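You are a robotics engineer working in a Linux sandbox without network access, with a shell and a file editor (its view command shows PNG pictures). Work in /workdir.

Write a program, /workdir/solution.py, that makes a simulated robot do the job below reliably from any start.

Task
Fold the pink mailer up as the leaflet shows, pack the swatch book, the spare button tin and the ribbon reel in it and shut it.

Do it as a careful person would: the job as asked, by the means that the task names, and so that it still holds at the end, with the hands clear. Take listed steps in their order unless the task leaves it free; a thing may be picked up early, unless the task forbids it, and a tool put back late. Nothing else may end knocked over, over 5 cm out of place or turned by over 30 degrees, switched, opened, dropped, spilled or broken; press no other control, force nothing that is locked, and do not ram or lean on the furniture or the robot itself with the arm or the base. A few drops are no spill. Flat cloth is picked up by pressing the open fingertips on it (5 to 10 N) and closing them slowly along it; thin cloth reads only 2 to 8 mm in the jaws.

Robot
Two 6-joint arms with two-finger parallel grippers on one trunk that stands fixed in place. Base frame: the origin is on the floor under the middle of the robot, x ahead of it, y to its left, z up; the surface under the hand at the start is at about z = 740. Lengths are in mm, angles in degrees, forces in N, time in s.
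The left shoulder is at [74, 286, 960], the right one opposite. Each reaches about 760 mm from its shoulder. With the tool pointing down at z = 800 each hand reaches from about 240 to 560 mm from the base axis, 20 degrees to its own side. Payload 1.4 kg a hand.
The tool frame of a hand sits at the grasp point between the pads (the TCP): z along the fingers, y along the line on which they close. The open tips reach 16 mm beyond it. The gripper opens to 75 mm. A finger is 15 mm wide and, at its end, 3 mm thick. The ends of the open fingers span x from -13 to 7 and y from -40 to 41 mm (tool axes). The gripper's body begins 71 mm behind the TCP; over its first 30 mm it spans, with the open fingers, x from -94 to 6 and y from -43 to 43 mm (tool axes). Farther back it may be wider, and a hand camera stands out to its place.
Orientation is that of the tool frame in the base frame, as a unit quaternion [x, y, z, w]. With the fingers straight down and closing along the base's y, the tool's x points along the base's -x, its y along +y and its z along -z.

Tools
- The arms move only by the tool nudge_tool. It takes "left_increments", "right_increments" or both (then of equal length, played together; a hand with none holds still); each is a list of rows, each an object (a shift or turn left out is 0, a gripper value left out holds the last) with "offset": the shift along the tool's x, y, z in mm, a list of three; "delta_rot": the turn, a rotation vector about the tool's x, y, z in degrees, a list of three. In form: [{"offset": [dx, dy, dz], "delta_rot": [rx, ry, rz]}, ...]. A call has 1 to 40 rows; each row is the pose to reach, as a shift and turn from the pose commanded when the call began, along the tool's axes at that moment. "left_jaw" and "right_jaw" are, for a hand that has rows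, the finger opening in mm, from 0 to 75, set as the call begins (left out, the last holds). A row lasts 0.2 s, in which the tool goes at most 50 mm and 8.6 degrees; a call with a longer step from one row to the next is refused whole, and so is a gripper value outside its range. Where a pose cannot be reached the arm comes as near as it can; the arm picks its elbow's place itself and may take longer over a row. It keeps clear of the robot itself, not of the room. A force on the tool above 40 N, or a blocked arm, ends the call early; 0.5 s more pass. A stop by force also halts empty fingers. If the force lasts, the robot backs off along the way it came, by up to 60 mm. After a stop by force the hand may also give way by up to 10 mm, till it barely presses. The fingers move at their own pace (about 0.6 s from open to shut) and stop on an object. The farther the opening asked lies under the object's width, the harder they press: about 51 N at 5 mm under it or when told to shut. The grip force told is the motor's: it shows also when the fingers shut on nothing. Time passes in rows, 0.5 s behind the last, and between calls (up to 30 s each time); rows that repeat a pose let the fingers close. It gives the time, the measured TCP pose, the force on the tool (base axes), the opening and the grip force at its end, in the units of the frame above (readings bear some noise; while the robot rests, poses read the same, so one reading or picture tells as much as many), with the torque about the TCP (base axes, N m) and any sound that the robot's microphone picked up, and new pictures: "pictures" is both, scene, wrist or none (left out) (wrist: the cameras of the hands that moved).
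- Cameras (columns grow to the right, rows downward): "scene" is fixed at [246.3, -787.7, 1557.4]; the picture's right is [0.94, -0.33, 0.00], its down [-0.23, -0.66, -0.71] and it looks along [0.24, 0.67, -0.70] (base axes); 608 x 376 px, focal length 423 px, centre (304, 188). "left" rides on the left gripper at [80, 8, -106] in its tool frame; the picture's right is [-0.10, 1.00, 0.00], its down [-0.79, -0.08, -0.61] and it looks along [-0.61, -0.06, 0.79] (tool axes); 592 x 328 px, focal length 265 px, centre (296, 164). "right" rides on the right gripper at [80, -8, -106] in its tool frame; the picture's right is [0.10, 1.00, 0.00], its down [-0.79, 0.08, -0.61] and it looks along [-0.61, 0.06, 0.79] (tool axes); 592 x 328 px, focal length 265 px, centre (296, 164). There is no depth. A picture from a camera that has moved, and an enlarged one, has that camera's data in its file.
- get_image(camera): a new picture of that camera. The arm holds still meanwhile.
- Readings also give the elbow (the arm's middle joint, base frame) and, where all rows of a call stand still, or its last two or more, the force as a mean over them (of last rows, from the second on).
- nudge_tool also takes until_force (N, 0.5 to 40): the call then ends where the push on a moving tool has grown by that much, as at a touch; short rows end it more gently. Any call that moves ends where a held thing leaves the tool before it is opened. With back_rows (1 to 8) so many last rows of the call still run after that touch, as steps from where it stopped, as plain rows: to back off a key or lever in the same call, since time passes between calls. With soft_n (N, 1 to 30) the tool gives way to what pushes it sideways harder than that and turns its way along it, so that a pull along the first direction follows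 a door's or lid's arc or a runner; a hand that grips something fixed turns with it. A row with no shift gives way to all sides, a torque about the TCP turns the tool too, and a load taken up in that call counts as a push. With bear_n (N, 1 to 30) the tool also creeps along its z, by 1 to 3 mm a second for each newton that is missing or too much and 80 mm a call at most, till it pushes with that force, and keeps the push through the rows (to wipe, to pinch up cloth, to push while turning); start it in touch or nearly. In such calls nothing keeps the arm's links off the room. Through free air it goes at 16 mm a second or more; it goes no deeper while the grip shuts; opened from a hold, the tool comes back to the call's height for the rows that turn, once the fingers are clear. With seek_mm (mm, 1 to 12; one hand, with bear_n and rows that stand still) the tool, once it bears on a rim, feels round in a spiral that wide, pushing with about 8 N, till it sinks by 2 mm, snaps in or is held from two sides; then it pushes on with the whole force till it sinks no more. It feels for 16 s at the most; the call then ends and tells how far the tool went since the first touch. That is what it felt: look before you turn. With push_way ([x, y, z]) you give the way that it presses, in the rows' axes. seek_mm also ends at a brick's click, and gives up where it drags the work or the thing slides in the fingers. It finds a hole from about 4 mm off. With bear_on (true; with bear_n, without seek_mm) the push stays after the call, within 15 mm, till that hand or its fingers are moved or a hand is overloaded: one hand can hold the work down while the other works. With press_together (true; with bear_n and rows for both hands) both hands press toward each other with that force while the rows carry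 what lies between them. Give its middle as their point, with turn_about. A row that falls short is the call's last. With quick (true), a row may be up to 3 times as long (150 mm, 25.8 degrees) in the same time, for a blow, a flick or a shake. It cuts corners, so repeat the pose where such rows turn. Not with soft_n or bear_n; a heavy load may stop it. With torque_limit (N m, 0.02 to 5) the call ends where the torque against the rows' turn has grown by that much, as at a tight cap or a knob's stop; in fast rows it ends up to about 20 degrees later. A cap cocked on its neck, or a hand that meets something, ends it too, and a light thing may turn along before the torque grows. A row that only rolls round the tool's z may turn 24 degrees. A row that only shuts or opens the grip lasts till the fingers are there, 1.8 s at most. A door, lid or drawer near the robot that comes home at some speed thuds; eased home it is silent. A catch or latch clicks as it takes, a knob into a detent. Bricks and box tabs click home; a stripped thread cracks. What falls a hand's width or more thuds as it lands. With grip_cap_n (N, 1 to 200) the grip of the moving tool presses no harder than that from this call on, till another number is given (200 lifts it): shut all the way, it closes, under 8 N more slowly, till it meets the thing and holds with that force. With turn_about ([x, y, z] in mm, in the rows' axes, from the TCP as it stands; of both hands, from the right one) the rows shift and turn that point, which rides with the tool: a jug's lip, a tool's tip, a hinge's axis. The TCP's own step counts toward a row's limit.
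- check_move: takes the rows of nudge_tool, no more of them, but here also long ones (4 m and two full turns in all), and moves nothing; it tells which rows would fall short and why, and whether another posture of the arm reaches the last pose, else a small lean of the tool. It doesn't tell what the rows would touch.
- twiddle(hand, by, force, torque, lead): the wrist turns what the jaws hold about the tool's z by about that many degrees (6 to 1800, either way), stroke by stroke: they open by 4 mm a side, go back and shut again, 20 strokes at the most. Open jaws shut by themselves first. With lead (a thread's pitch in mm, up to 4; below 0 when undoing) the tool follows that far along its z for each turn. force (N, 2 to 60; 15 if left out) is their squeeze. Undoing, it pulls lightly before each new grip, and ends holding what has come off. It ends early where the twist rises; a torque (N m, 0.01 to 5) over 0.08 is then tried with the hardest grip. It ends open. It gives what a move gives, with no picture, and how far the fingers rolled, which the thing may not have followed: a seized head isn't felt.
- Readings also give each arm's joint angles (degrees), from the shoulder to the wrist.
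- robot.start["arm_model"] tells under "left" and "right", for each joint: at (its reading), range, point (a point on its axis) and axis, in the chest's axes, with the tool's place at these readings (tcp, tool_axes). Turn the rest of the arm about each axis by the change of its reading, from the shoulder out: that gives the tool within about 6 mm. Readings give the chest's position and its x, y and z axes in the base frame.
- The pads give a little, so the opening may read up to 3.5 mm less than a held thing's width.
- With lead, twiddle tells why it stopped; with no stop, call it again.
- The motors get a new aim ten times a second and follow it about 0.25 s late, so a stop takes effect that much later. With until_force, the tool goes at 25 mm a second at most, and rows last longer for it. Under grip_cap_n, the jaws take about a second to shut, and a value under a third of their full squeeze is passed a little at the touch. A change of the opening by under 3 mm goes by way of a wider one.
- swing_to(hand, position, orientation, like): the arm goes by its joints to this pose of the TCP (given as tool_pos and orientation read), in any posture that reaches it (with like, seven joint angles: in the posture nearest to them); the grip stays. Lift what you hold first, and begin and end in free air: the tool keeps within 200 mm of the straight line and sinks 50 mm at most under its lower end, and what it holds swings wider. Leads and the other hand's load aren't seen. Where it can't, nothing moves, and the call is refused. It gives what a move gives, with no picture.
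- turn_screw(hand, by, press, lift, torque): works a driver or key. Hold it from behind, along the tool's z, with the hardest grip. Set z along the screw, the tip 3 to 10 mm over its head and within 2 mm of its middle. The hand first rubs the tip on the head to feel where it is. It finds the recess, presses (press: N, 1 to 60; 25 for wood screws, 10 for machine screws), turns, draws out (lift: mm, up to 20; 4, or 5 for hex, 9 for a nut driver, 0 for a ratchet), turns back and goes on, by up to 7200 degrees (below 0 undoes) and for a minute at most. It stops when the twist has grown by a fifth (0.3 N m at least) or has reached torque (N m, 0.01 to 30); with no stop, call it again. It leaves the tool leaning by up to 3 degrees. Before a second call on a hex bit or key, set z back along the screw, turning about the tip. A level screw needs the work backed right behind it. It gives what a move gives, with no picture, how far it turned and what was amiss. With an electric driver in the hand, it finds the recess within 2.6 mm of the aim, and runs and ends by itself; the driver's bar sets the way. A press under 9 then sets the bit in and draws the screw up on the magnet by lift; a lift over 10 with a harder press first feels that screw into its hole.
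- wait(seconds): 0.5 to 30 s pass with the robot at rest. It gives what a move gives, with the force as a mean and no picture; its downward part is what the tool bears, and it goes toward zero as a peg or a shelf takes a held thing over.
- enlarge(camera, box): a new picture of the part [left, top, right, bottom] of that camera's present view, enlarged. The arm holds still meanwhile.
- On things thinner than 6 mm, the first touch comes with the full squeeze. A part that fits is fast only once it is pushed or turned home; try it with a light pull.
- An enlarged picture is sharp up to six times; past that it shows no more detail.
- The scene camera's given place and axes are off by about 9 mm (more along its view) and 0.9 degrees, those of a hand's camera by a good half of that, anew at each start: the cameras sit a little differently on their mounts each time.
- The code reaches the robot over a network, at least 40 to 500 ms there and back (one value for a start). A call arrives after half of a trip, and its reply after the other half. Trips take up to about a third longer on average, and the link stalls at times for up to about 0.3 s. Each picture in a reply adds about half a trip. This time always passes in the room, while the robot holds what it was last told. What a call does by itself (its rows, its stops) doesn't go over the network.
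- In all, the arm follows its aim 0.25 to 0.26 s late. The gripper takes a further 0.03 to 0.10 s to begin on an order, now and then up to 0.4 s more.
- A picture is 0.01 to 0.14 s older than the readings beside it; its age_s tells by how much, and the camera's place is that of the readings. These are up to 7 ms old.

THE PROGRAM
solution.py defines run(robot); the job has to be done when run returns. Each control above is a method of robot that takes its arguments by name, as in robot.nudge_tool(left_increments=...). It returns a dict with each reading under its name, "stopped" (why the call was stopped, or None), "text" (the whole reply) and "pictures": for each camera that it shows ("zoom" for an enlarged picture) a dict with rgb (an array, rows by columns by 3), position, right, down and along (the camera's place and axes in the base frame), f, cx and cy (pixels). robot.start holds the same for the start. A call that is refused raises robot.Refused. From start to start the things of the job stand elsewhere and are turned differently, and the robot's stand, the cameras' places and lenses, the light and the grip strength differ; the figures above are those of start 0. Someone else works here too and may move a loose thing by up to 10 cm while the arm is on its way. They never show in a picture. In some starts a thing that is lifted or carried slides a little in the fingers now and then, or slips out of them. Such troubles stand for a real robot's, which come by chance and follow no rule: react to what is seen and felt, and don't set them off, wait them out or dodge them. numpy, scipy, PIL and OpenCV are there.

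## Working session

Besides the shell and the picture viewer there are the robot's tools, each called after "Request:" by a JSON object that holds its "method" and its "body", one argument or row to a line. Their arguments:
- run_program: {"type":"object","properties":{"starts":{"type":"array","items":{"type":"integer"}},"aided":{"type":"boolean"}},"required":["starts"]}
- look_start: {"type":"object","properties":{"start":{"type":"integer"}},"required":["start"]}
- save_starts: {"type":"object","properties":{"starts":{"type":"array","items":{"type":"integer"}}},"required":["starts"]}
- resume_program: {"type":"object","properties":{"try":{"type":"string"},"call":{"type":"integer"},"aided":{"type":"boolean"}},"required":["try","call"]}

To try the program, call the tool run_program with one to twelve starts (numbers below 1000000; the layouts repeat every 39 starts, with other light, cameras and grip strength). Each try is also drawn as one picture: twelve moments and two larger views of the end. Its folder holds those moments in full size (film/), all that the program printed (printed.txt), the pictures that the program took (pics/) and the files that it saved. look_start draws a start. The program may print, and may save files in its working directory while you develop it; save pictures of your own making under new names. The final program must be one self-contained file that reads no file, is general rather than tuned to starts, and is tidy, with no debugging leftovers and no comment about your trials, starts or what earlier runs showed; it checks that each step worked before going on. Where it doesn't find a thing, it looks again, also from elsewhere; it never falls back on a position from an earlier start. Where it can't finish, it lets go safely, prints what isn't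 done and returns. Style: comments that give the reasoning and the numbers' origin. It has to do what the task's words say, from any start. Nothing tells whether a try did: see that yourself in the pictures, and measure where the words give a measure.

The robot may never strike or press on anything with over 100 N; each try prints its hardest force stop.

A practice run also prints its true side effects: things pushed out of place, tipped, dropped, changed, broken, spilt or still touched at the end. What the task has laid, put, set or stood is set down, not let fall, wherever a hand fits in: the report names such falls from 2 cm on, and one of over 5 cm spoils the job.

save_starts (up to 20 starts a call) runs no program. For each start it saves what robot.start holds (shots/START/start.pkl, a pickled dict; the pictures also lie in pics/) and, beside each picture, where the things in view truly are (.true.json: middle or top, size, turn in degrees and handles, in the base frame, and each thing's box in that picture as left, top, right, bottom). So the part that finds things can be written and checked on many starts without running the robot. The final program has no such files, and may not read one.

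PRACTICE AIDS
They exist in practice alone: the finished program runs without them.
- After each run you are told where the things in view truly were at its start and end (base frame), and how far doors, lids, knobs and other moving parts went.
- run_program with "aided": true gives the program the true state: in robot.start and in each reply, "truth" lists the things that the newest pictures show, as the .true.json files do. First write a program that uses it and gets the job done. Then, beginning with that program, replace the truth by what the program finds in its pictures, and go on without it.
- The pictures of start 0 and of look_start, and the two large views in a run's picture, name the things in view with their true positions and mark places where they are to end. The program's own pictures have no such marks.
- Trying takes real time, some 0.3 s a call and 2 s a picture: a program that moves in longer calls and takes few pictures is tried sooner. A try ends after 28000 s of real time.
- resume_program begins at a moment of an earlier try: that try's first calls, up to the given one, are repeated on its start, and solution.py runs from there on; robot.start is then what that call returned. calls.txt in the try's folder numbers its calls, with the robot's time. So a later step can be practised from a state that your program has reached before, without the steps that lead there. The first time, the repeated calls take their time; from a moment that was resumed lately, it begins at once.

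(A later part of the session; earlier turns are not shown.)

View /workdir/dev/a.png

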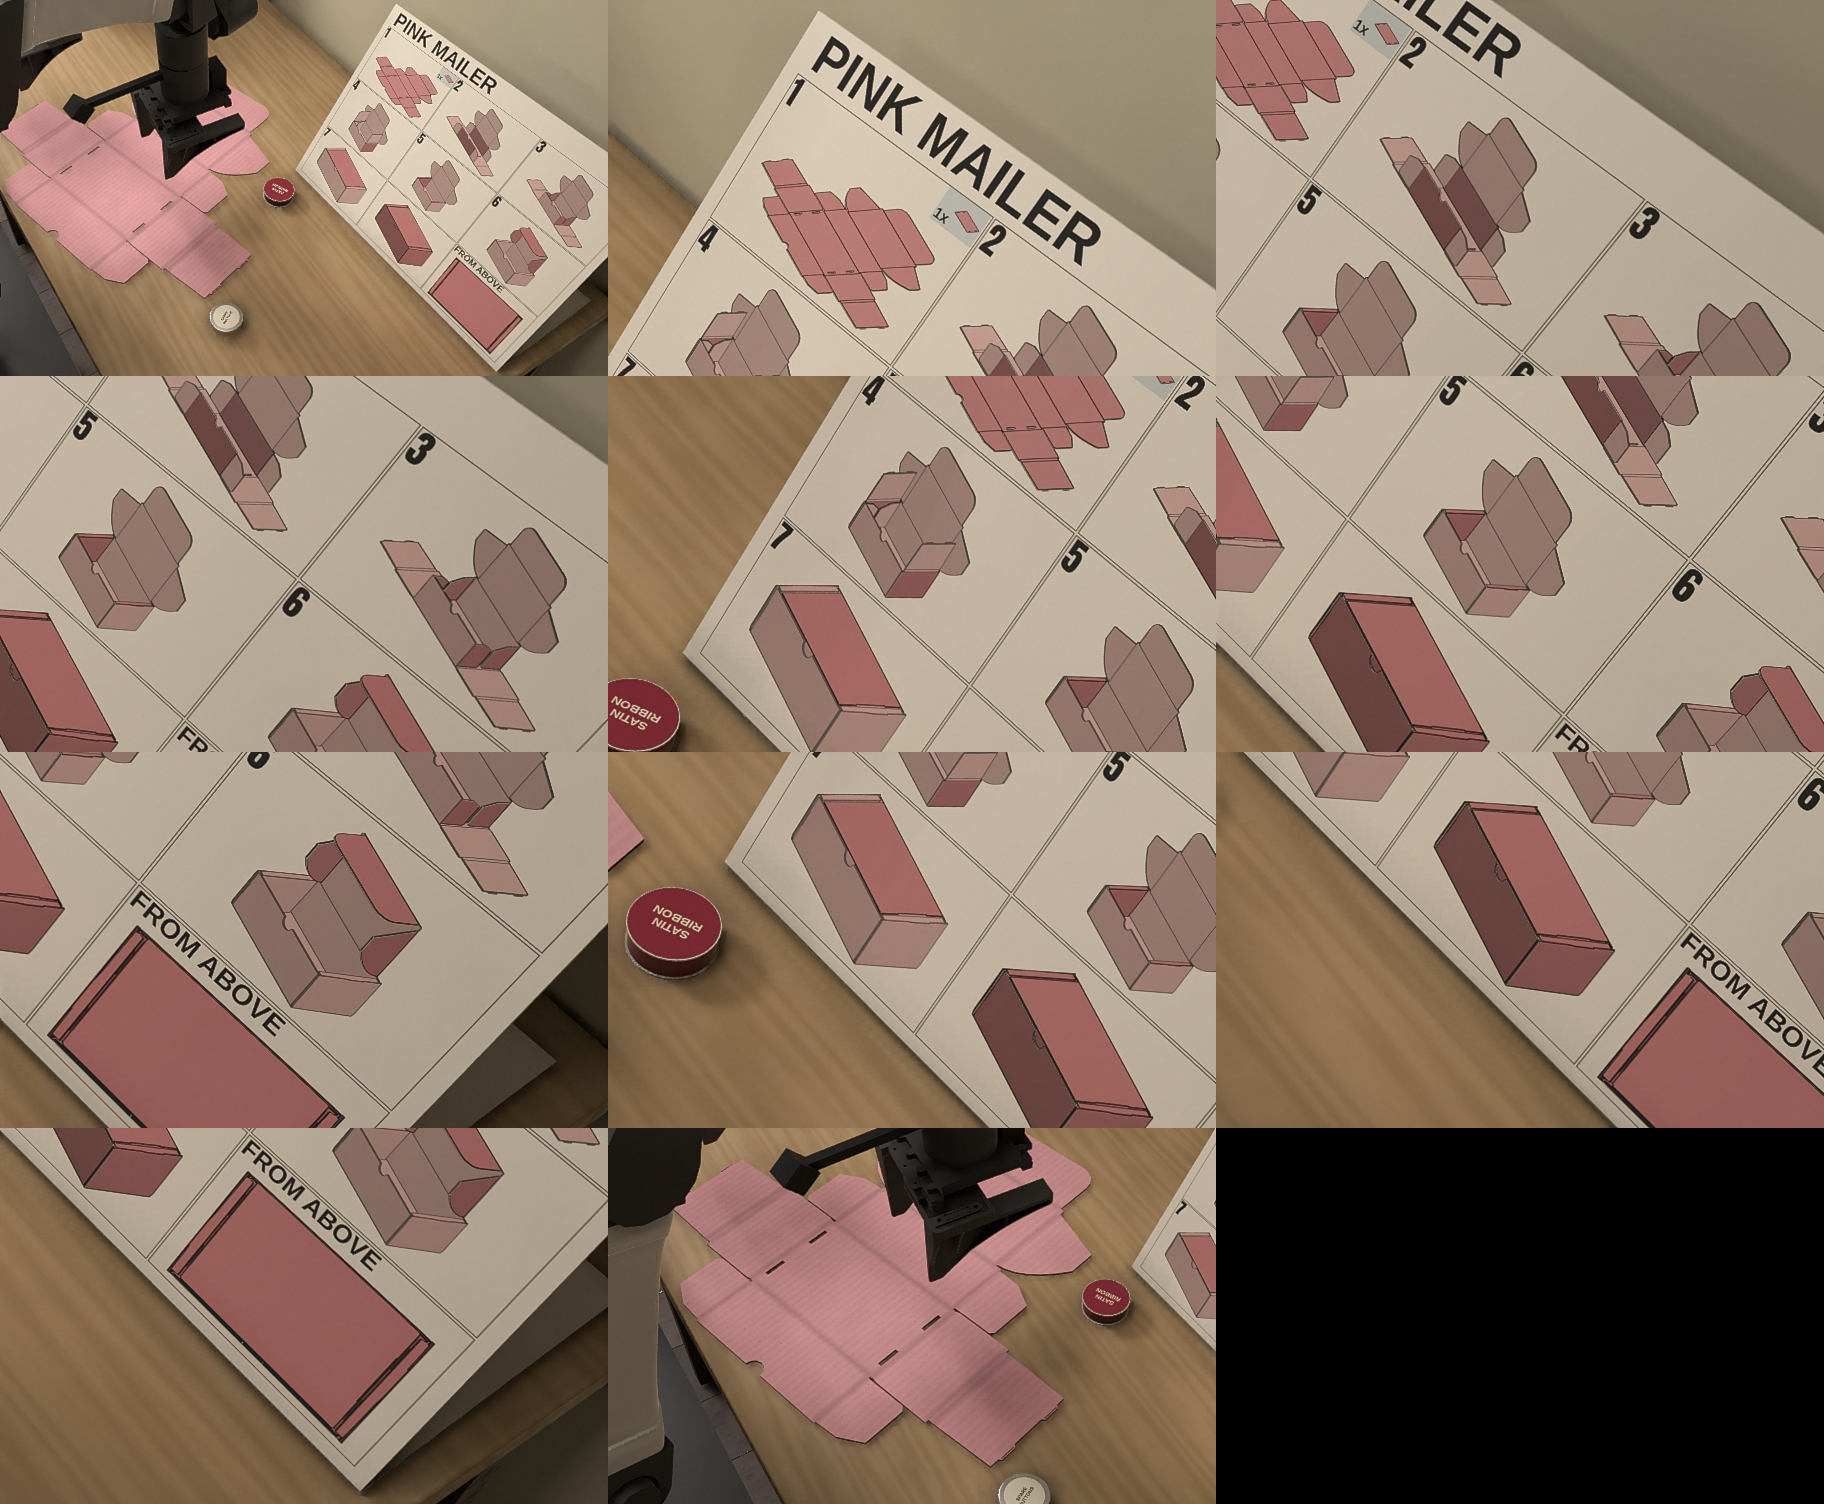

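```bash
cd /workdir; cat > dev/geom.py <<'E'
import json,numpy as np,collections
A=collections.defaultdict(lambda:collections.defaultdict(list))
for s in range(39):
    T={}
    for c in ['scene','left','right']:
        for t in json.load(open(f'shots/{s}/pics/000_{c}.true.json'))['things']: T[t['name']]=t
    m=T['pink mailer']; c=np.array(m['centre'])
    a=np.radians(m['yaw'])
    if 'pink mailer left inner wall' in T and 'pink mailer right inner wall' in T:
        d=np.array(T['pink mailer right inner wall']['handles'][0])-T['pink mailer left inner wall']['handles'][0]
        a=np.arctan2(d[1],d[0])
    R=np.array([[np.cos(a),np.sin(a),0],[-np.sin(a),np.cos(a),0],[0,0,1]])
    for n,t in T.items():
        if not n.startswith('pink'): continue
        for k in ['centre','top','pivot']:
            if k in t: A[n][k].append(R@(np.array(t[k])-c))
        if 'handles' in t: A[n]['handle'].append(R@(np.array(t['handles'][0])-c))
        if 'axis' in t: A[n]['axis'].append(R@np.array(t['axis']))
        if 'shut_open' in t: A[n]['so'].append(t['shut_open'])
for n in A:
    print(n,len(list(A[n].values())[0]),{k:np.round(np.mean(v,0),1).tolist() for k,v in A[n].items()})
E
python3 dev/geom.py; python3 -c "
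import importlib
for m in ['mujoco','pybullet','torch','numba','matplotlib','skimage','sklearn','cv2','scipy','trimesh','shapely']:
    try: print(m,importlib.import_module(m).__version__)
    except Exception as e: print(m,'no')
"; which gcc g++ cc; cat runs/003_start4/calls.txt | head -5
```

```text
pink mailer 39 {'centre': [0.0, 0.0, 0.0]}
pink mailer inside 39 {'top': [0.1, 4.0, 2.0]}
pink mailer right outer wall 34 {'centre': [130.2, -0.2, 0.0], 'pivot': [93.4, -0.2, 0.0], 'axis': [-0.0, -1.0, 0.0], 'so': [90.0, 0.0]}
pink mailer right front ear 34 {'centre': [115.2, -91.8, 0.0], 'pivot': [89.9, -93.9, 0.0], 'handle': [134.2, -88.1, 0.0], 'axis': [-0.0, -1.0, 0.0], 'so': [90.0, 0.0]}
pink mailer right wall top 29 {'centre': [170.0, -0.2, 0.0], 'pivot': [166.5, -0.2, 0.0], 'axis': [-0.0, -1.0, 0.0], 'so': [90.0, 0.0]}
pink mailer right inner wall 28 {'centre': [209.2, -0.3, 0.0], 'pivot': [173.3, -0.2, 0.0], 'handle': [237.5, -0.2, 0.0], 'axis': [-0.0, -1.0, 0.0], 'so': [90.0, 0.0]}
pink mailer left wall top 36 {'centre': [-169.8, 0.2, 0.0], 'pivot': [-166.3, 0.2, 0.0], 'axis': [0.0, 1.0, 0.0], 'so': [90.0, 0.0]}
pink mailer front wall 36 {'centre': [-0.0, -92.8, 0.0], 'pivot': [0.1, -56.5, 0.0], 'axis': [-1.0, 0.0, 0.0], 'so': [90.0, 0.0]}
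pink mailer left outer wall 36 {'centre': [-129.9, 0.1, 0.0], 'pivot': [-93.2, 0.1, 0.0], 'axis': [0.0, 1.0, 0.0], 'so': [90.0, 0.0]}
pink mailer right back ear 25 {'centre': [115.5, 91.3, 0.0], 'pivot': [90.2, 93.7, 0.0], 'handle': [134.8, 87.5, 0.0], 'axis': [-0.0, -1.0, 0.0], 'so': [90.0, 0.0]}
pink mailer left inner wall 31 {'centre': [-208.9, 0.4, 0.0], 'pivot': [-173.0, 0.3, 0.0], 'handle': [-237.3, 0.3, 0.0], 'axis': [0.0, 1.0, 0.0], 'so': [90.0, 0.0]}
pink mailer left back ear 30 {'centre': [-115.0, 91.8, 0.0], 'pivot': [-89.8, 93.9, 0.0], 'handle': [-134.1, 87.9, 0.0], 'axis': [0.0, 1.0, 0.0], 'so': [90.0, 0.0]}
pink mailer left front ear 37 {'centre': [-115.2, -91.5, 0.0], 'pivot': [-90.0, -93.5, 0.0], 'handle': [-134.5, -87.5, 0.0], 'axis': [0.0, 1.0, 0.0], 'so': [90.0, 0.0]}
pink mailer back wall 31 {'centre': [0.2, 93.1, 0.0], 'pivot': [0.2, 56.4, 0.0], 'axis': [1.0, -0.0, 0.0], 'so': [90.0, 0.0]}
pink mailer left lid wing 15 {'centre': [-108.5, 184.2, 0.0], 'pivot': [-81.3, 183.0, 0.0], 'handle': [-137.3, 194.8, 0.0], 'axis': [0.0, 1.0, 0.0], 'so': [90.0, 0.0]}
pink mailer lid 11 {'centre': [0.7, 184.5, 0.0], 'pivot': [0.6, 129.6, 0.0], 'axis': [1.0, -0.0, 0.0], 'so': [90.0, 0.0]}
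pink mailer tuck flap 6 {'centre': [0.9, 272.2, 0.0], 'pivot': [0.8, 239.1, 0.0], 'handle': [1.3, 297.2, 0.0], 'axis': [1.0, -0.0, 0.0], 'so': [90.0, 0.0]}
pink mailer right lid wing 10 {'centre': [109.7, 183.6, 0.0], 'pivot': [82.5, 182.6, 0.0], 'handle': [138.4, 194.2, 0.0], 'axis': [-0.0, -1.0, 0.0], 'so': [90.0, 0.0]}
mujoco 3.10.0
pybullet no
torch no
numba no
matplotlib no
skimage no
sklearn no
cv2 4.12.0
scipy 1.16.1
trimesh no
shapely no
1 0.2 s enlarge
2 0.8 s enlarge
3 1.4 s enlarge
4 1.9 s enlarge
5 2.5 s enlargewhich: no gcc in (/usr/local/sbin:/usr/local/bin:/usr/sbin:/usr/bin:/sbin:/bin)
which: no g++ in (/usr/local/sbin:/usr/local/bin:/usr/sbin:/usr/bin:/sbin:/bin)
which: no cc in (/usr/local/sbin:/usr/local/bin:/usr/sbin:/usr/bin:/sbin:/bin)
```

View /workdir/runs/003_start4/film.png

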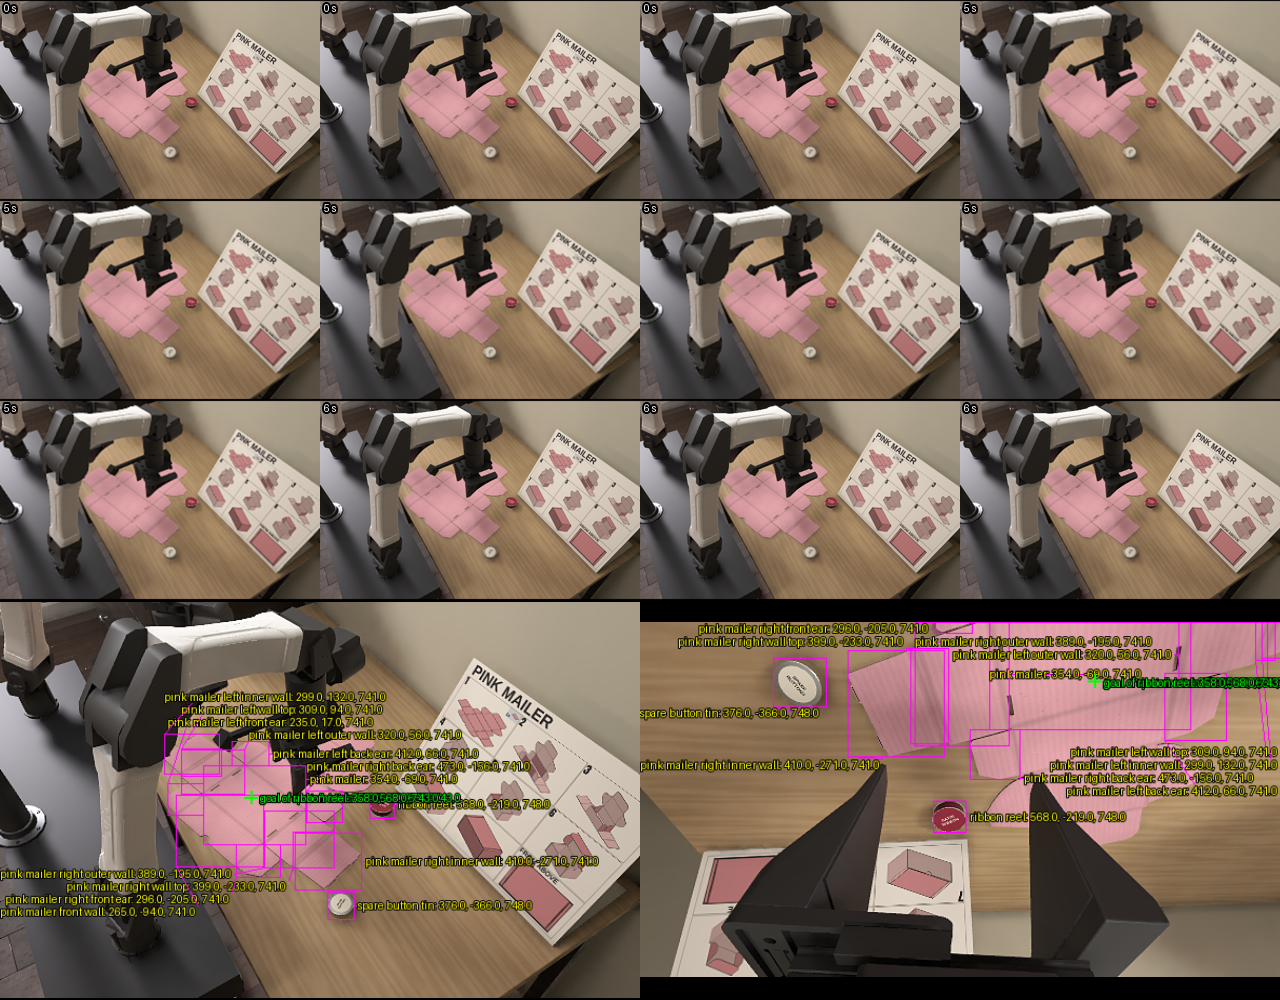

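```bash
cd /workdir; cat > dev/lib0.py <<'E'
import numpy as np, pickle, math, sys
from scipy.spatial.transform import Rotation as Rot
from PIL import Image
np.set_printoptions(precision=1,suppress=True,linewidth=200)
def pose(R,p):
    T=np.eye(4);T[:3,:3]=R;T[:3,3]=p;return T
def rv(v): return Rot.from_rotvec(np.radians(np.array(v,float))).as_matrix()
def logR(R): return np.degrees(Rot.from_matrix(R).as_rotvec())
DOWN=np.diag([-1.,1,-1])
def down(yaw=0,pitch=0,roll=0): return rv([0,0,yaw])@DOWN@rv([0,pitch,0])@rv([roll,0,0])
def interp(A,B,t): return pose(A[:3,:3]@rv(t*logR(A[:3,:3].T@B[:3,:3])),A[:3,3]+t*(B[:3,3]-A[:3,3]))
class Bot:
    def __init__(s,robot,cmd=None):
        s.r=robot;s.last=robot.start;s.cmd={h:s.meas(h) for h in('left','right')};s.n=0;s.log=[]
        if cmd: s.cmd=cmd
        s.truth={}
        s.take(robot.start)
    def meas(s,h): return pose(Rot.from_quat(s.last[h+'_orientation']).as_matrix(),s.last[h+'_tool_pos'])
    def take(s,r):
        if 'left_tool_pos' in r: s.last=r
        t=r.get('truth')
        if t:
            for x in (t['things'] if isinstance(t,dict) else t): s.truth[x['name']]=x
        s.log.append(dict(r,cmd={h:s.cmd[h].copy() for h in s.cmd}))
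        return r
    def rows(s,h,path,step,ang):
        out=[];A=s.cmd[h]
        for B in path:
            n=max(1,math.ceil(max(np.linalg.norm(B[:3,3]-A[:3,3])/step,np.linalg.norm(logR(A[:3,:3].T@B[:3,:3]))/ang)-1e-6))
            out+=[interp(A,B,(i+1)/n) for i in range(n)];A=B
        return out
    def move(s,step=30,ang=7,jaw={},tag='',hold=0,**kw):
        P={h:kw.pop(h) for h in('left','right') if h in kw}
        P={h:s.rows(h,p if isinstance(p,list) else [p],step,ang) for h,p in P.items()}
        for h in jaw: P.setdefault(h,[s.cmd[h]])
        n=max(len(p) for p in P.values())+hold
        for h in P: P[h]+=[P[h][-1]]*(n-len(P[h]))
        pics=kw.pop('pictures',None)
        for i in range(0,n,40):
            a=dict(kw)
            for h in P:
                C=np.linalg.inv(s.cmd[h])
                a[h+'_increments']=[{'offset':(C@T)[:3,3].tolist(),'delta_rot':logR((C@T)[:3,:3]).tolist()} for T in P[h][i:i+40]]
                if h in jaw: a[h+'_jaw']=jaw[h]
            if pics and i+40>=n: a['pictures']=pics
            r=s.r.nudge_tool(**a);s.n+=1
            for h in P: s.cmd[h]=P[h][min(i+39,n-1)]
            s.take(r)
            for h in P:
                M=s.meas(h);C=s.cmd[h]
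                print(f"[{s.n}] {tag} {h[0]} t={r['time_s']} pos{M[:3,3]} err{M[:3,3]-C[:3,3]} rot{logR(M[:3,:3]@C[:3,:3].T)} F{np.array(r[h+'_wrist_force'])} o={r[h+'_opening']} stop={r['stopped']}")
            if r['stopped']:
                for h in P: s.cmd[h]=s.meas(h)
                break
        return r
    def look(s,cam):
        s.n+=1;return s.take(s.r.get_image(camera=cam))
    def zoom(s,cam,box):
        s.n+=1;return s.take(s.r.enlarge(camera=cam,box=[int(b) for b in box]))
    def zoom_at(s,p,w=200):
        c=s.scene;d=np.array(p)-c['position'];z=d@c['along']
        u=c['cx']+c['f']*(d@c['right'])/z;v=c['cy']+c['f']*(d@c['down'])/z;k=w*c['f']/z
        return s.zoom('scene',[max(0,u-k),max(0,v-k*.62),min(608,u+k),min(376,v+k*.62)])
    def save(s): pickle.dump(s.log,open('log.pkl','wb'))
E
cat > solution.py <<'E'
import sys,os
sys.path.insert(0,'/workdir/dev')
from lib0 import *
def run(robot):
    print(os.getcwd())
    b=Bot(robot); b.scene=robot.start['pictures']['scene']
    print(type(robot.start['truth']))
    r=b.move(left=b.cmd['left'],right=b.cmd['right'],hold=2)
    print(r['text']); print(r.keys())
    b.move(left=pose(down(),[300,330,1000]),right=pose(down(),[400,-330,1000]),pictures='both')
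    for h,sg in(('right',-1),('left',1)):
        for p,o in [((330,0,950),(0,0,0)),((420,0,900),(0,0,0)),((330,-100*sg,880),(-60*sg,0,0)),((330,100*sg,880),(-90*sg,0,0)),((330,100*sg,830),(-90*sg,-30,0)),((330,100*sg,830),(-90*sg,0,0)),((350,100*sg,850),(0,0,35*sg)),((350,100*sg,850),(0,0,-35*sg)),((450,100*sg,850),(30*sg,0,0)),((330,0,950),(0,0,0))]:
            b.move(**{h:pose(down(*o),p)},pictures='wrist')
        for j in (40,0): b.move(jaw={h:j},hold=4,pictures='wrist')
        b.move(**{h:pose(down(),[300,330*sg,1000])})
    b.save()
E
```

```text
(no output)
```

Request:
{"method": "run_program", "body": {
  "starts": [33],
  "aided": true
}}

```text
start 33: the program ran to its end; ended at 61 s after 28 calls; force stops 0; side effects: none; picture: runs/004_start33/film.png
truly, at the start (base frame, mm): pink mailer middle [383.0, 31.0, 741.0], turned -82.0 degrees; swatch book middle [352.0, 351.0, 748.0], turned -55.0 degrees; pink mailer inside top [387.0, 31.0, 743.0], turned -82.0 degrees; spare button tin middle [433.0, -304.0, 748.0], turned 30.0 degrees; ribbon reel middle [561.0, -203.0, 748.0], turned 109.0 degrees; pink mailer left front ear middle [277.0, 132.0, 741.0], turned to -0.0 degrees (shut 90.0, open 0.0); pink mailer left outer wall middle [365.0, 159.0, 741.0], turned to -0.0 degrees (shut 90.0, open 0.0); pink mailer front wall middle [291.0, 18.0, 741.0], turned to -0.0 degrees (shut 90.0, open 0.0); pink mailer left wall top middle [360.0, 199.0, 741.0], turned to 0.0 degrees (shut 90.0, open 0.0); pink mailer left inner wall middle [355.0, 238.0, 741.0], turned to 0.0 degrees (shut 90.0, open 0.0); pink mailer left back ear middle [458.0, 157.0, 741.0], turned to 0.0 degrees (shut 90.0, open 0.0); pink mailer back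 wall middle [475.0, 43.0, 741.0], turned to -0.0 degrees (shut 90.0, open 0.0); pink mailer right front ear middle [307.0, -96.0, 741.0], turned to -0.0 degrees (shut 90.0, open 0.0); pink mailer right outer wall middle [400.0, -98.0, 741.0], turned to -0.0 degrees (shut 90.0, open 0.0); pink mailer left lid wing middle [550.0, 163.0, 741.0], turned to 0.0 degrees (shut 90.0, open 0.0); pink mailer right back ear middle [489.0, -71.0, 741.0], turned to 0.0 degrees (shut 90.0, open 0.0)
truly, at the end (base frame, mm): pink mailer middle [383.0, 31.0, 741.0], turned -82.0 degrees; swatch book middle [352.0, 351.0, 748.0], turned -55.0 degrees; pink mailer inside top [387.0, 31.0, 743.0], turned -82.0 degrees; spare button tin middle [433.0, -304.0, 748.0], turned 30.0 degrees; ribbon reel middle [561.0, -203.0, 748.0], turned 109.0 degrees; pink mailer left front ear middle [277.0, 132.0, 741.0], turned to -0.0 degrees (shut 90.0, open 0.0); pink mailer left inner wall middle [355.0, 238.0, 741.0], turned to 0.0 degrees (shut 90.0, open 0.0); pink mailer left wall top middle [360.0, 199.0, 741.0], turned to 0.0 degrees (shut 90.0, open 0.0); pink mailer right front ear middle [307.0, -96.0, 741.0], turned to -0.0 degrees (shut 90.0, open 0.0); pink mailer left outer wall middle [365.0, 159.0, 741.0], turned to -0.0 degrees (shut 90.0, open 0.0); pink mailer right inner wall middle [411.0, -177.0, 741.0], turned to 0.0 degrees (shut 90.0, open 0.0); pink mailer right wall top middle [405.0, -138.0, 741.0], turned to 0.0 degrees (shut 90.0, open 0.0); pink mailer front wall middle [291.0, 18.0, 741.0], turned to -0.0 degrees (shut 90.0, open 0.0); pink mailer right outer wall middle [400.0, -98.0, 741.0], turned to -0.0 degrees (shut 90.0, open 0.0); pink mailer left back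 ear middle [458.0, 157.0, 741.0], turned to 0.0 degrees (shut 90.0, open 0.0)
truly, parts that move: pink mailer left front ear turns from 90 (shut) to 0 (open) degrees: -0 at the start, -0 to -0 on the way, -0 at the end; pink mailer left outer wall turns from 90 (shut) to 0 (open) degrees: -0 at the start, -0 to -0 on the way, -0 at the end; pink mailer front wall turns from 90 (shut) to 0 (open) degrees: -0 at the start, -0 to -0 on the way, -0 at the end; pink mailer left wall top turns from 90 (shut) to 0 (open) degrees: 0 at the start, 0 to 0 on the way, 0 at the end; pink mailer left inner wall turns from 90 (shut) to 0 (open) degrees: 0 at the start, 0 to 0 on the way, 0 at the end; pink mailer left back ear turns from 90 (shut) to 0 (open) degrees: 0 at the start, 0 to 0 on the way, 0 at the end; pink mailer back wall turns from 90 (shut) to 0 (open) degrees: -0 at the start, -0 to -0 on the way, -0 at the end; pink mailer right front ear turns from 90 (shut) to 0 (open) degrees: -0 at the start, -0 to -0 on the way, -0 at the end
3.4] F[1.  1.4 0.1] o=74.9 stop=None
[8]  r t=15.3 pos[ 261.7 -126.2  840.4] err[-68.3 -26.2  10.4] rot[  0.8  -0.2 -33.3] F[-0.8 -0.9  1.1] o=74.9 stop=None
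[9]  r t=18.8 pos[ 278.9 -135.   859.5] err[-71.1 -35.    9.5] rot[ -0.1   0.1 -32.7] F[1.5 0.6 0.1] o=74.9 stop=None
[10]  r t=21.4 pos[ 278.2 -136.4  862.1] err[-71.8 -36.4  12.1] rot[  1.3  -0.3 -33.5] F[-1.8 -1.  -0.2] o=74.9 stop=None
[11]  r t=23.5 pos[ 362.4 -189.6  857.9] err[-87.6 -89.6   7.9] rot[ -0.1  -0.3 -32.7] F[ 1.8  0.5 -0.7] o=74.9 stop=None
[12]  r t=25.6 pos[315.2 -43.3 961.3] err[-14.8 -43.3  11.3] rot[  0.8  -0.2 -34.1] F[-1.6 -2.2 -1.1] o=74.9 stop=None
[13]  r t=27.5 pos[315.7 -43.  961.2] err[-14.3 -43.   11.2] rot[  0.7  -0.3 -34.1] F[-0.8  0.3 -0.7] o=40.1 stop=None
[14]  r t=29.3 pos[315.6 -42.9 961. ] err[-14.4 -42.9  11. ] rot[  0.7  -0.2 -33.7] F[ 0.2  0.3 -0.5] o=0.0 stop=None
[15]  r t=32.0 pos[ 155.1 -248.3  998.6] err[-144.9   81.7   -1.4] rot[  0.3  -0.9 -33.2] F[0.5 0.5 0.5] o=0.0 stop=None
[16]  l t=35.0 pos[329.3   0.1 952.1] err[-0.7  0.1  2.1] rot[-0.8 -0.1 -0.2] F[-2.4  0.9  0.4] o=74.9 stop=None
[17]  l t=36.5 pos[433.4 -18.6 906.3] err[ 13.4 -18.6   6.3] rot[-4.9 -6.   0.1] F[-3.9  2.4 -1.4] o=74.9 stop=None
[18]  l t=38.2 pos[384.2 -67.2 892.5] err[54.2 32.8 12.5] rot[-6.8 -3.3 30.5] F[-3.3  2.7 -0.6] o=74.9 stop=None
[19]  l t=40.3 pos[266.8 122.9 890.8] err[-63.2  22.9  10.8] rot[-0.3 -0.2 30.4] F[ 0.3 -0.2 -0.5] o=74.9 stop=None
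[20]  l t=42.0 pos[266.3 124.9 838.8] err[-63.7  24.9   8.8] rot[ 0.  -0.1 30.2] F[ 0.3 -1.1  0.2] o=74.9 stop=None
[21]  l t=43.6 pos[265.9 125.9 840.4] err[-64.1  25.9  10.4] rot[-1.2 -0.6 29.7] F[-1.3  0.9 -0.3] o=74.9 stop=None
[22]  l t=47.3 pos[283.2 136.2 857.8] err[-66.8  36.2   7.8] rot[ 0.6 -0.4 29.8] F[ 0.1  0.5 -0.6] o=74.9 stop=None
[23]  l t=49.9 pos[283.3 135.  861. ] err[-66.7  35.   11. ] rot[-1.4 -0.3 30.3] F[-1.7  1.9 -0.8] o=74.9 stop=None
[24]  l t=52.0 pos[369.9 185.6 858. ] err[-80.1  85.6   8. ] rot[ 0.4  0.1 29.3] F[ 1.2 -0.2  0.1] o=74.9 stop=None
[25]  l t=54.0 pos[314.5  40.9 960.7] err[-15.5  40.9  10.7] rot[-0.9 -0.7 30.9] F[-0.7  0.8 -0.8] o=74.9 stop=None
[26]  l t=55.9 pos[315.4  40.1 961.4] err[-14.6  40.1  11.4] rot[-0.9 -0.6 30.7] F[-0.2  0.4 -0.3] o=40.1 stop=None
[27]  l t=57.7 pos[315.4  40.1 961.5] err[-14.6  40.1  11.5] rot[-0.9 -0.6 30.7] F[-0.3  1.6 -1.3] o=0.0 stop=None
[28]  l t=60.6 pos[159.  267.6 999.9] err[-141.   -62.4   -0.1] rot[-0.  -1.  30.3] F[ 0.2 -0.6  0.9] o=0.0 stop=None
```

```bash
cd /workdir; cat runs/004_start33/printed.txt | head -40; ls runs/004_start33/pics | head -20
```

```text
/workdir/runs/004_start33
<class 'list'>
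[1]  l t=1.2 pos[320.   95.6 953.8] err[ 0.1 -0.1  0. ] rot[0. 0. 0.] F[-0.6  0.1  0.2] o=74.9 stop=None
[1]  r t=1.2 pos[ 322.4 -532.3  953.7] err[0.1 0.1 0.1] rot[-0.1  0.   0.1] F[-0.4  0.   0.8] o=74.9 stop=None
time_s: 1.2
left_tool_pos: [320.0, 95.6, 953.8]
left_orientation: [0.003, 1.0, -0.011, 0.005]
left_wrist_force: [-0.6, 0.1, 0.2]
left_mean force: [-0.15, -0.04, 0.11]
left_wrist_torque: [0.01, 0.0, -0.01]
left_opening: 74.9
left_grasp_force: 0.0
left_joint angles: [33.7, 19.9, 0.0, 87.0, 72.0, 89.4, 33.4]
left_elbow: [151.0, 239.0, 1208.0]
right_tool_pos: [322.4, -532.3, 953.7]
right_orientation: [0.001, 1.0, -0.008, 0.001]
right_wrist_force: [-0.4, 0.0, 0.8]
right_mean force: [0.13, -0.32, 0.04]
right_wrist_torque: [0.02, -0.05, -0.01]
right_opening: 74.9
right_grasp_force: 0.0
right_joint angles: [-36.9, 24.6, 0.0, 80.6, 74.2, 90.6, -36.8]
right_elbow: [163.9, -378.2, 1200.1]
left joints allow a turn about the tool's z of: [160.0, -80.0]
right joints allow a turn about the tool's z of: [160.0, -80.0]
chest position: [0.1, 0.0, 960.1]
chest axes: [[1.0, 0.0, 0.0], [0.0, 1.0, 0.0], [0.0, 0.0, 1.0]]
dict_keys(['stopped', 'text', 'time_s', 'left_tool_pos', 'left_orientation', 'left_wrist_force', 'left_mean force', 'left_wrist_torque', 'left_opening', 'left_grasp_force', 'left_joint angles', 'left_elbow', 'right_tool_pos', 'right_orientation', 'right_wrist_force', 'right_mean force', 'right_wrist_torque', 'right_opening', 'right_grasp_force', 'right_joint angles', 'right_elbow', "left joints allow a turn about the tool's z of", "right joints allow a turn about the tool's z of", 'chest position', 'chest axes', 'truth', 'pictures'])
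[2]  l t=3.4 pos[299.7 329.5 995.6] err[-0.3 -0.5 -4.4] rot[-0.   0.6  0.2] F[ 0.5  0.  -0.4] o=74.9 stop=None
[2]  r t=3.4 pos[ 398.  -330.2 1001.3] err[-2.  -0.2  1.3] rot[-0.1 -0.3  0.1] F[-2.  -0.5 -1.3] o=74.9 stop=None
[3]  r t=6.6 pos[329.2  -1.5 951.5] err[-0.8 -1.5  1.5] rot[0.7 0.1 0.1] F[-1.8 -1.9 -0.6] o=74.9 stop=None
[4]  r t=8.0 pos[429.6  16.5 904.8] err[ 9.6 16.5  4.8] rot[ 4.1 -4.7 -0.2] F[1.3 0.4 0.3] o=74.9 stop=None
[5]  r t=9.8 pos[391.1  62.4 890.5] err[ 61.1 -37.6  10.5] rot[  6.6  -3.2 -33.8] F[ 1.   2.  -0.4] o=74.9 stop=None
[6]  r t=12.0 pos[ 264.6 -120.5  892.1] err[-65.4 -20.5  12.1] rot[  0.6  -0.4 -33.7] F[0.2 0.7 1.4] o=74.9 stop=None
[7]  r t=13.6 pos[ 263.2 -123.7  840.2] err[-66.8 -23.7  10.2] rot[  0.   -0.3 -33.4] F[1.  1.4 0.1] o=74.9 stop=None
[8]  r t=15.3 pos[ 261.7 -126.2  840.4] err[-68.3 -26.2  10.4] rot[  0.8  -0.2 -33.3] F[-0.8 -0.9  1.1] o=74.9 stop=None
[9]  r t=18.8 pos[ 278.9 -135.   859.5] err[-71.1 -35.    9.5] rot[ -0.1   0.1 -32.7] F[1.5 0.6 0.1] o=74.9 stop=None
[10]  r t=21.4 pos[ 278.2 -136.4  862.1] err[-71.8 -36.4  12.1] rot[  1.3  -0.3 -33.5] F[-1.8 -1.  -0.2] o=74.9 stop=None
[11]  r t=23.5 pos[ 362.4 -189.6  857.9] err[-87.6 -89.6   7.9] rot[ -0.1  -0.3 -32.7] F[ 1.8  0.5 -0.7] o=74.9 stop=None
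[12]  r t=25.6 pos[315.2 -43.3 961.3] err[-14.8 -43.3  11.3] rot[  0.8  -0.2 -34.1] F[-1.6 -2.2 -1.1] o=74.9 stop=None
000_left.json
000_left.png
000_right.json
000_right.png
000_scene.json
000_scene.png
002_left.json
002_left.png
002_right.json
002_right.png
002_scene.json
002_scene.png
003_right.json
003_right.png
004_right.json
004_right.png
005_right.json
005_right.png
007_right.json
007_right.png
```

```bash
cd /workdir; cat > dev/mont.py <<'E'
import sys,glob
from PIL import Image,ImageDraw
def mont(files,out,cols=3,scale=1):
    ims=[Image.open(f).convert('RGB') for f in files]
    w=int(max(i.width for i in ims)*scale);h=int(max(i.height for i in ims)*scale)
    W=Image.new('RGB',(w*min(cols,len(ims)),h*((len(ims)+cols-1)//cols)))
    for i,(im,f) in enumerate(zip(ims,files)):
        im=im.resize((int(im.width*scale),int(im.height*scale)),Image.LANCZOS)
        ImageDraw.Draw(im).text((3,3),f.split('/')[-1][:-4],fill=(255,255,0))
        W.paste(im,(w*(i%cols),h*(i//cols)))
    W.save(out)
if __name__=='__main__':
    a=sys.argv[1:];cols=3;sc=1
    while a[0].startswith('-'):
        if a[0]=='-c': cols=int(a[1])
        if a[0]=='-s': sc=float(a[1])
        a=a[2:]
    mont(a,'/workdir/dev/a.png',cols,sc)
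E
cd runs/004_start33/pics; python3 /workdir/dev/mont.py 003_right.png 005_right.png 007_right.png 009_right.png 012_right.png 013_right.png 014_right.png 016_left.png 020_left.png; grep -n -i "short\|reach" ../calls.txt | head; python3 - <<'E'
import pickle
L=pickle.load(open('/workdir/runs/004_start33/log.pkl','rb'))
print(L[4]['text'][-700:]); print(L[4].keys())
E
```

```text
ft_joint angles: [-5.9, 3.4, 0.0, 97.6, 79.5, 90.0, -5.7]
left_elbow: [94.9, 304.0, 1223.9]
right_tool_pos: [429.6, 16.5, 904.8]
right_orientation: [0.002, 0.998, 0.036, 0.041]
right_wrist_force: [1.3, 0.4, 0.3]
right_wrist_torque: [0.1, -0.13, 0.02]
right_opening: 74.9
right_grasp_force: 0.1
right_joint angles: [37.3, 59.5, 0.0, 32.0, 82.2, 89.5, 37.5]
right_elbow: [256.9, -150.1, 1093.9]
right hand out of reach, approached as far as the arm can: row 4 (row 4: joint 4 at its end (1 is at the shoulder); short by 7.0 mm and 0.0 degrees)
right joints allow a turn about the tool's z of: [80.0, 0.0]
chest position: [0.1, 0.0, 960.1]
chest axes: [[1.0, 0.0, 0.0], [0.0, 1.0, 0.0], [0.0, 0.0, 1.0]]
dict_keys(['stopped', 'text', 'time_s', 'left_tool_pos', 'left_orientation', 'left_wrist_force', 'left_wrist_torque', 'left_opening', 'left_grasp_force', 'left_joint angles', 'left_elbow', 'right_tool_pos', 'right_orientation', 'right_wrist_force', 'right_wrist_torque', 'right_opening', 'right_grasp_force', 'right_joint angles', 'right_elbow', 'right hand out of reach, approached as far as the arm can', "right joints allow a turn about the tool's z of", 'chest position', 'chest axes', 'truth', 'pictures', 'cmd'])Traceback (most recent call last):
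  File "/workdir/dev/mont.py", line 18, in <module>
    mont(a,'/workdir/dev/a.png',cols,sc)
    ~~~~^^^^^^^^^^^^^^^^^^^^^^^^^^^^^^^^
  File "/workdir/dev/mont.py", line 4, in mont
    ims=[Image.open(f).convert('RGB') for f in files]
         ~~~~~~~~~~^^^
    fp = builtins.open(filename, "rb")
FileNotFoundError: [Errno 2] No such file or directory: '013_right.png'
```

View /workdir/dev/a.png

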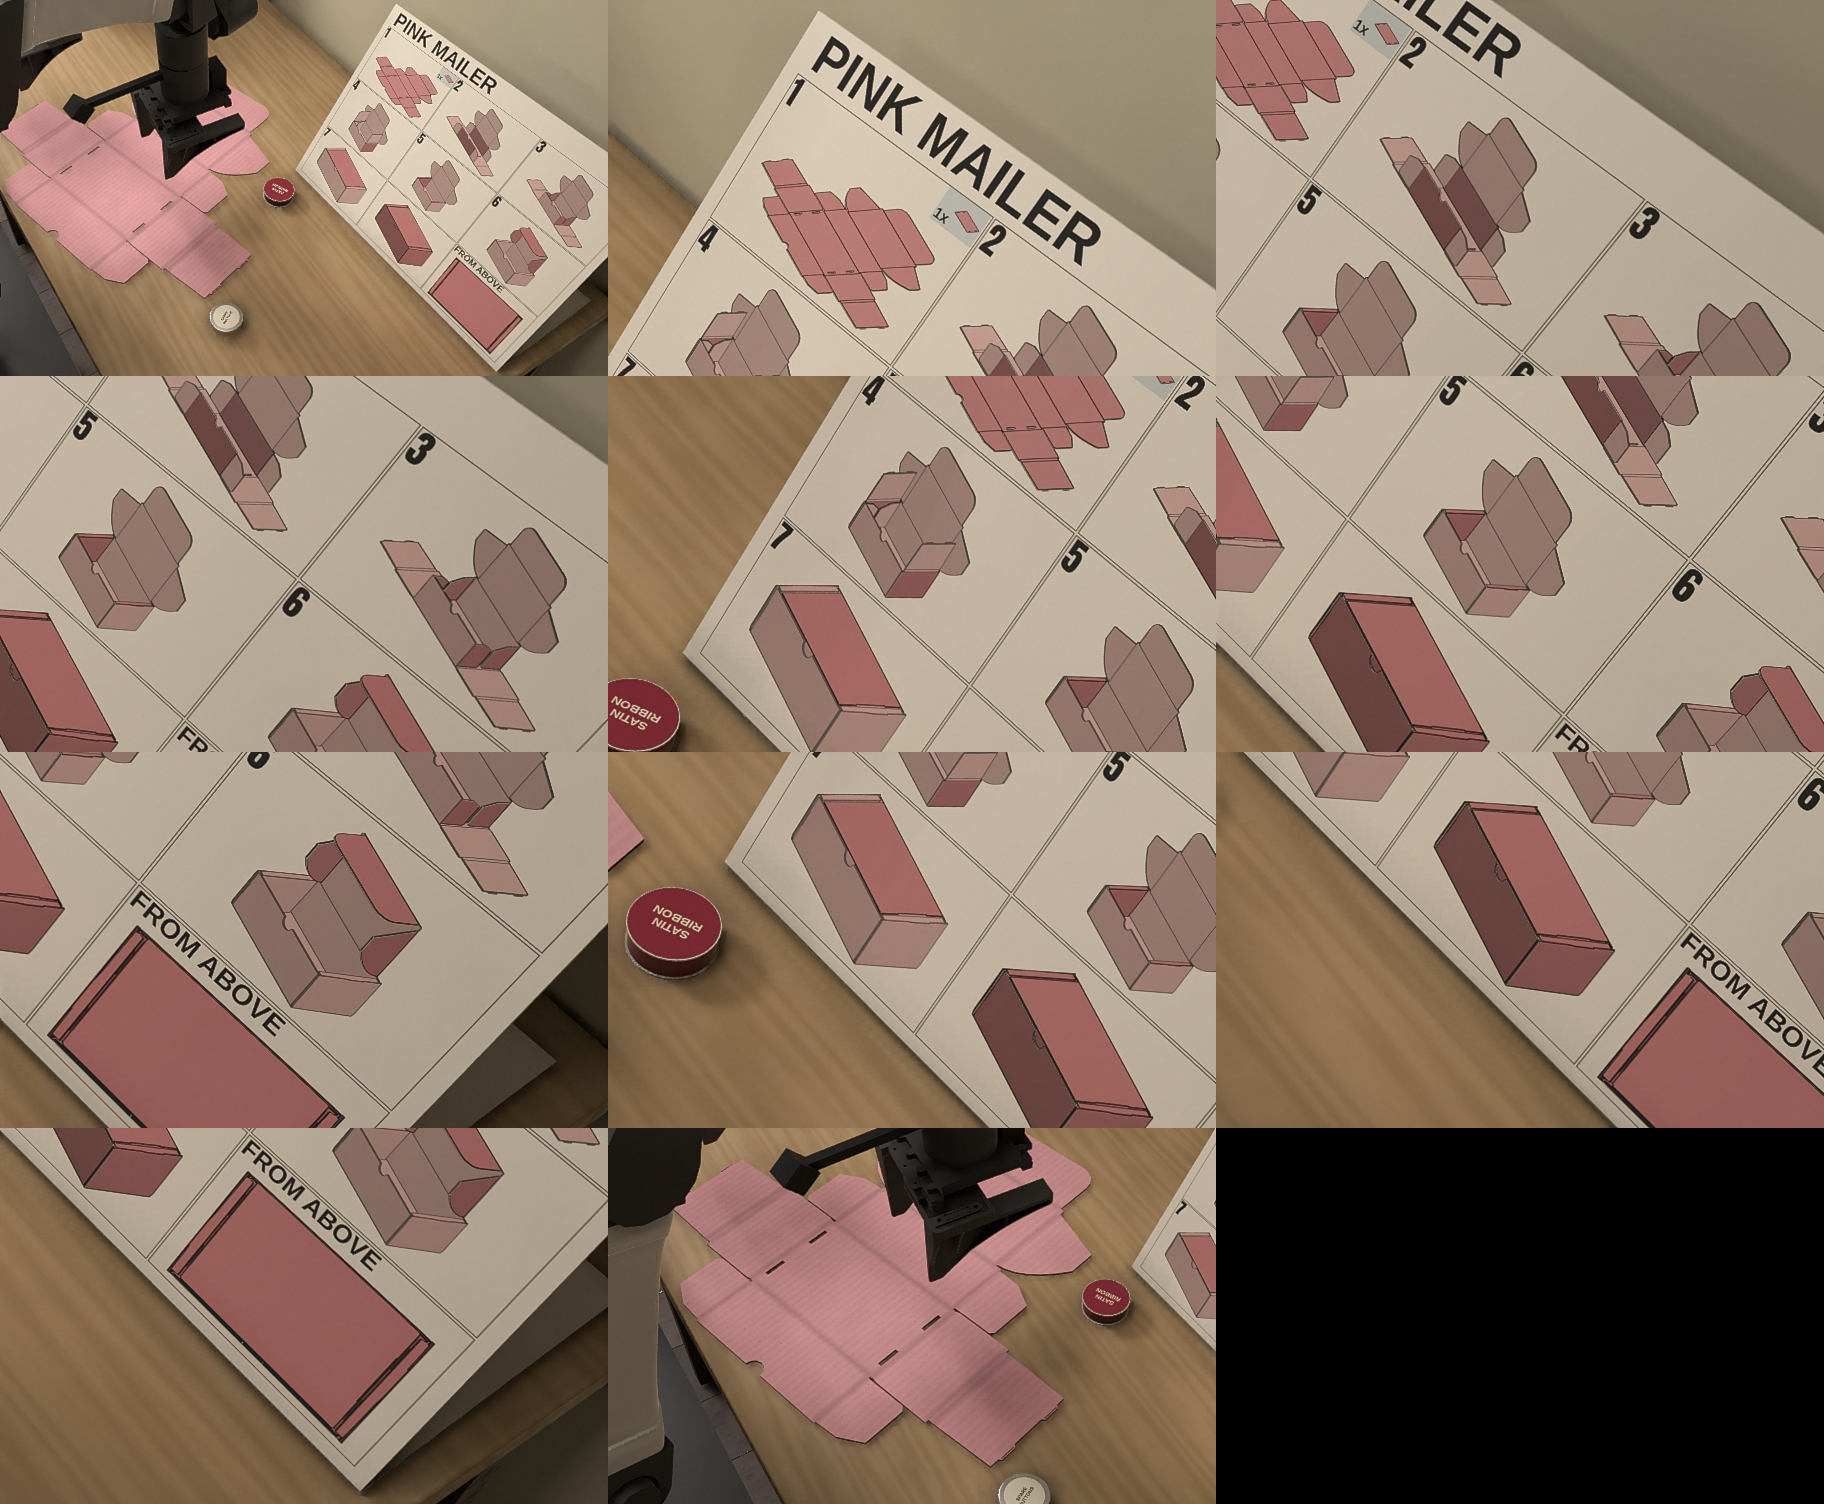

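```bash
cd /workdir; cat > dev/show.py <<'E'
# show.py run idx:cam ... -> dev/a.png
import sys,pickle,glob
from PIL import Image,ImageDraw
def grid(ims,names,out,cols=3,scale=1):
    w=int(max(i.width for i in ims)*scale);h=int(max(i.height for i in ims)*scale)
    W=Image.new('RGB',(w*min(cols,len(ims)),h*((len(ims)+cols-1)//cols)))
    for i,(im,f) in enumerate(zip(ims,names)):
        im=im.resize((int(im.width*scale),int(im.height*scale)),Image.LANCZOS)
        ImageDraw.Draw(im).text((3,3),f,fill=(255,255,0))
        W.paste(im,(w*(i%cols),h*(i//cols)))
    W.save(out)
def rundir(r): return sorted(glob.glob(f'/workdir/runs/{int(r):03d}_*'))[-1] if r!='l' else sorted(glob.glob('/workdir/runs/*'),key=lambda f:int(f.split('/')[-1].split('_')[0]))[-1]
if __name__=='__main__':
    a=sys.argv[1:];cols=3;sc=1
    while a[0].startswith('-'):
        if a[0]=='-c': cols=int(a[1])
        if a[0]=='-s': sc=float(a[1])
        a=a[2:]
    L=pickle.load(open(rundir(a[0])+'/log.pkl','rb'))
    ims=[];names=[]
    sel=a[1:] or [str(i) for i in range(1,len(L))]
    for x in sel:
        i,_,c=x.partition(':')
        rng=range(int(i.split('-')[0]),int(i.split('-')[-1])+1)
        for i in rng:
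          if i<len(L):
            for k,p in (L[i].get('pictures') or {}).items():
                if k.startswith(c): ims.append(Image.fromarray(p['rgb']));names.append(f'{i} {k}')
    grid(ims,names,'/workdir/dev/a.png',cols,sc); print(names)
E
python3 dev/show.py -s 0.8 4 3 5 7 9 12 13 14 16 20; python3 - <<'E'
import pickle,numpy as np
from scipy.spatial.transform import Rotation as Rot
np.set_printoptions(precision=2,suppress=True,linewidth=200)
for s in (0,5,33):
  m=pickle.load(open(f'/workdir/shots/{s}/start.pkl','rb'))['arm_model']
  for h in m:
    a=m[h];P=np.array(a['point']);A=np.array(a['axis']);q=np.array(a['at'])
    q0=np.array([0,0,0,90,0,90,0.])
    tcp=np.array(a['tcp']);R=np.array(a['tool_axes']).T
    for j in range(7):
        if j==2: continue
        Q=Rot.from_rotvec(A[j]/np.linalg.norm(A[j])*np.radians(q0[j]-q[j])).as_matrix()
        P[j+1:]=(P[j+1:]-P[j])@Q.T+P[j];A[j+1:]=A[j+1:]@Q.T;tcp=Q@(tcp-P[j])+P[j];R=Q@R
    print(s,h);print(np.c_[P,A],tcp,R.T.ravel()) if s==0 else print(P.ravel(),tcp)
E
```

```text
['3 right', '5 right', '7 right', '9 right', '12 right', '13 right', '14 right', '16 left', '20 left']
0 left
[[ 60.   300.   -40.9    0.     0.    -1.  ]
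 [ 80.01 299.92  -0.    -0.     1.     0.  ]
 [ 80.01 299.92  -0.     0.     0.     0.  ]
 [ 80.07 299.96 263.99  -0.     1.    -0.  ]
 [325.   300.01 323.97  -0.     1.    -0.  ]
 [399.   300.   363.45   0.     0.     1.  ]
 [434.31 300.   324.01  -1.    -0.     0.  ]] [565.32 300.05 280.03] [-0. -0. -1. -0.  1. -0.  1.  0. -0.]
0 right
[[  60.   -300.    -40.9     0.      0.      1.  ]
 [  79.97 -299.92    0.      0.      1.      0.  ]
 [  79.97 -299.92    0.      0.      0.      0.  ]
 [  79.99 -299.94  264.04    0.      1.      0.  ]
 [ 325.02 -299.96  324.05    0.      1.     -0.  ]
 [ 398.98 -299.95  363.5     0.     -0.     -1.  ]
 [ 434.32 -300.02  324.08    1.      0.      0.  ]] [ 565.33 -300.04  280.09] [ 0.  0. -1. -0.  1.  0.  1.  0.  0.]
5 left
[ 60.   300.   -40.9   79.99 299.94   0.    79.99 299.94   0.    80.03 300.   264.05 325.   300.03 324.   399.   300.02 363.49 434.31 300.03 324.03] [565.29 300.03 279.96]
5 right
[  60.   -300.    -40.9    79.95 -299.94    0.     79.95 -299.94    0.     80.07 -299.97  264.01  325.05 -299.95  324.01  399.1  -299.99  363.52  434.35 -300.01  324.03] [ 565.35 -299.97  279.97]
33 left
[ 60.   300.   -40.9   79.97 299.97   0.    79.97 299.97   0.    80.   300.03 264.01 325.03 299.97 324.   399.04 299.98 363.49 434.25 299.98 323.97] [565.31 299.95 279.97]
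33 right
[  60.   -300.    -40.9    80.   -299.97    0.     80.   -299.97    0.     80.03 -299.98  264.    325.03 -299.96  323.99  398.96 -300.    363.41  434.34 -299.97  323.99] [ 565.35 -299.98  279.99]
```

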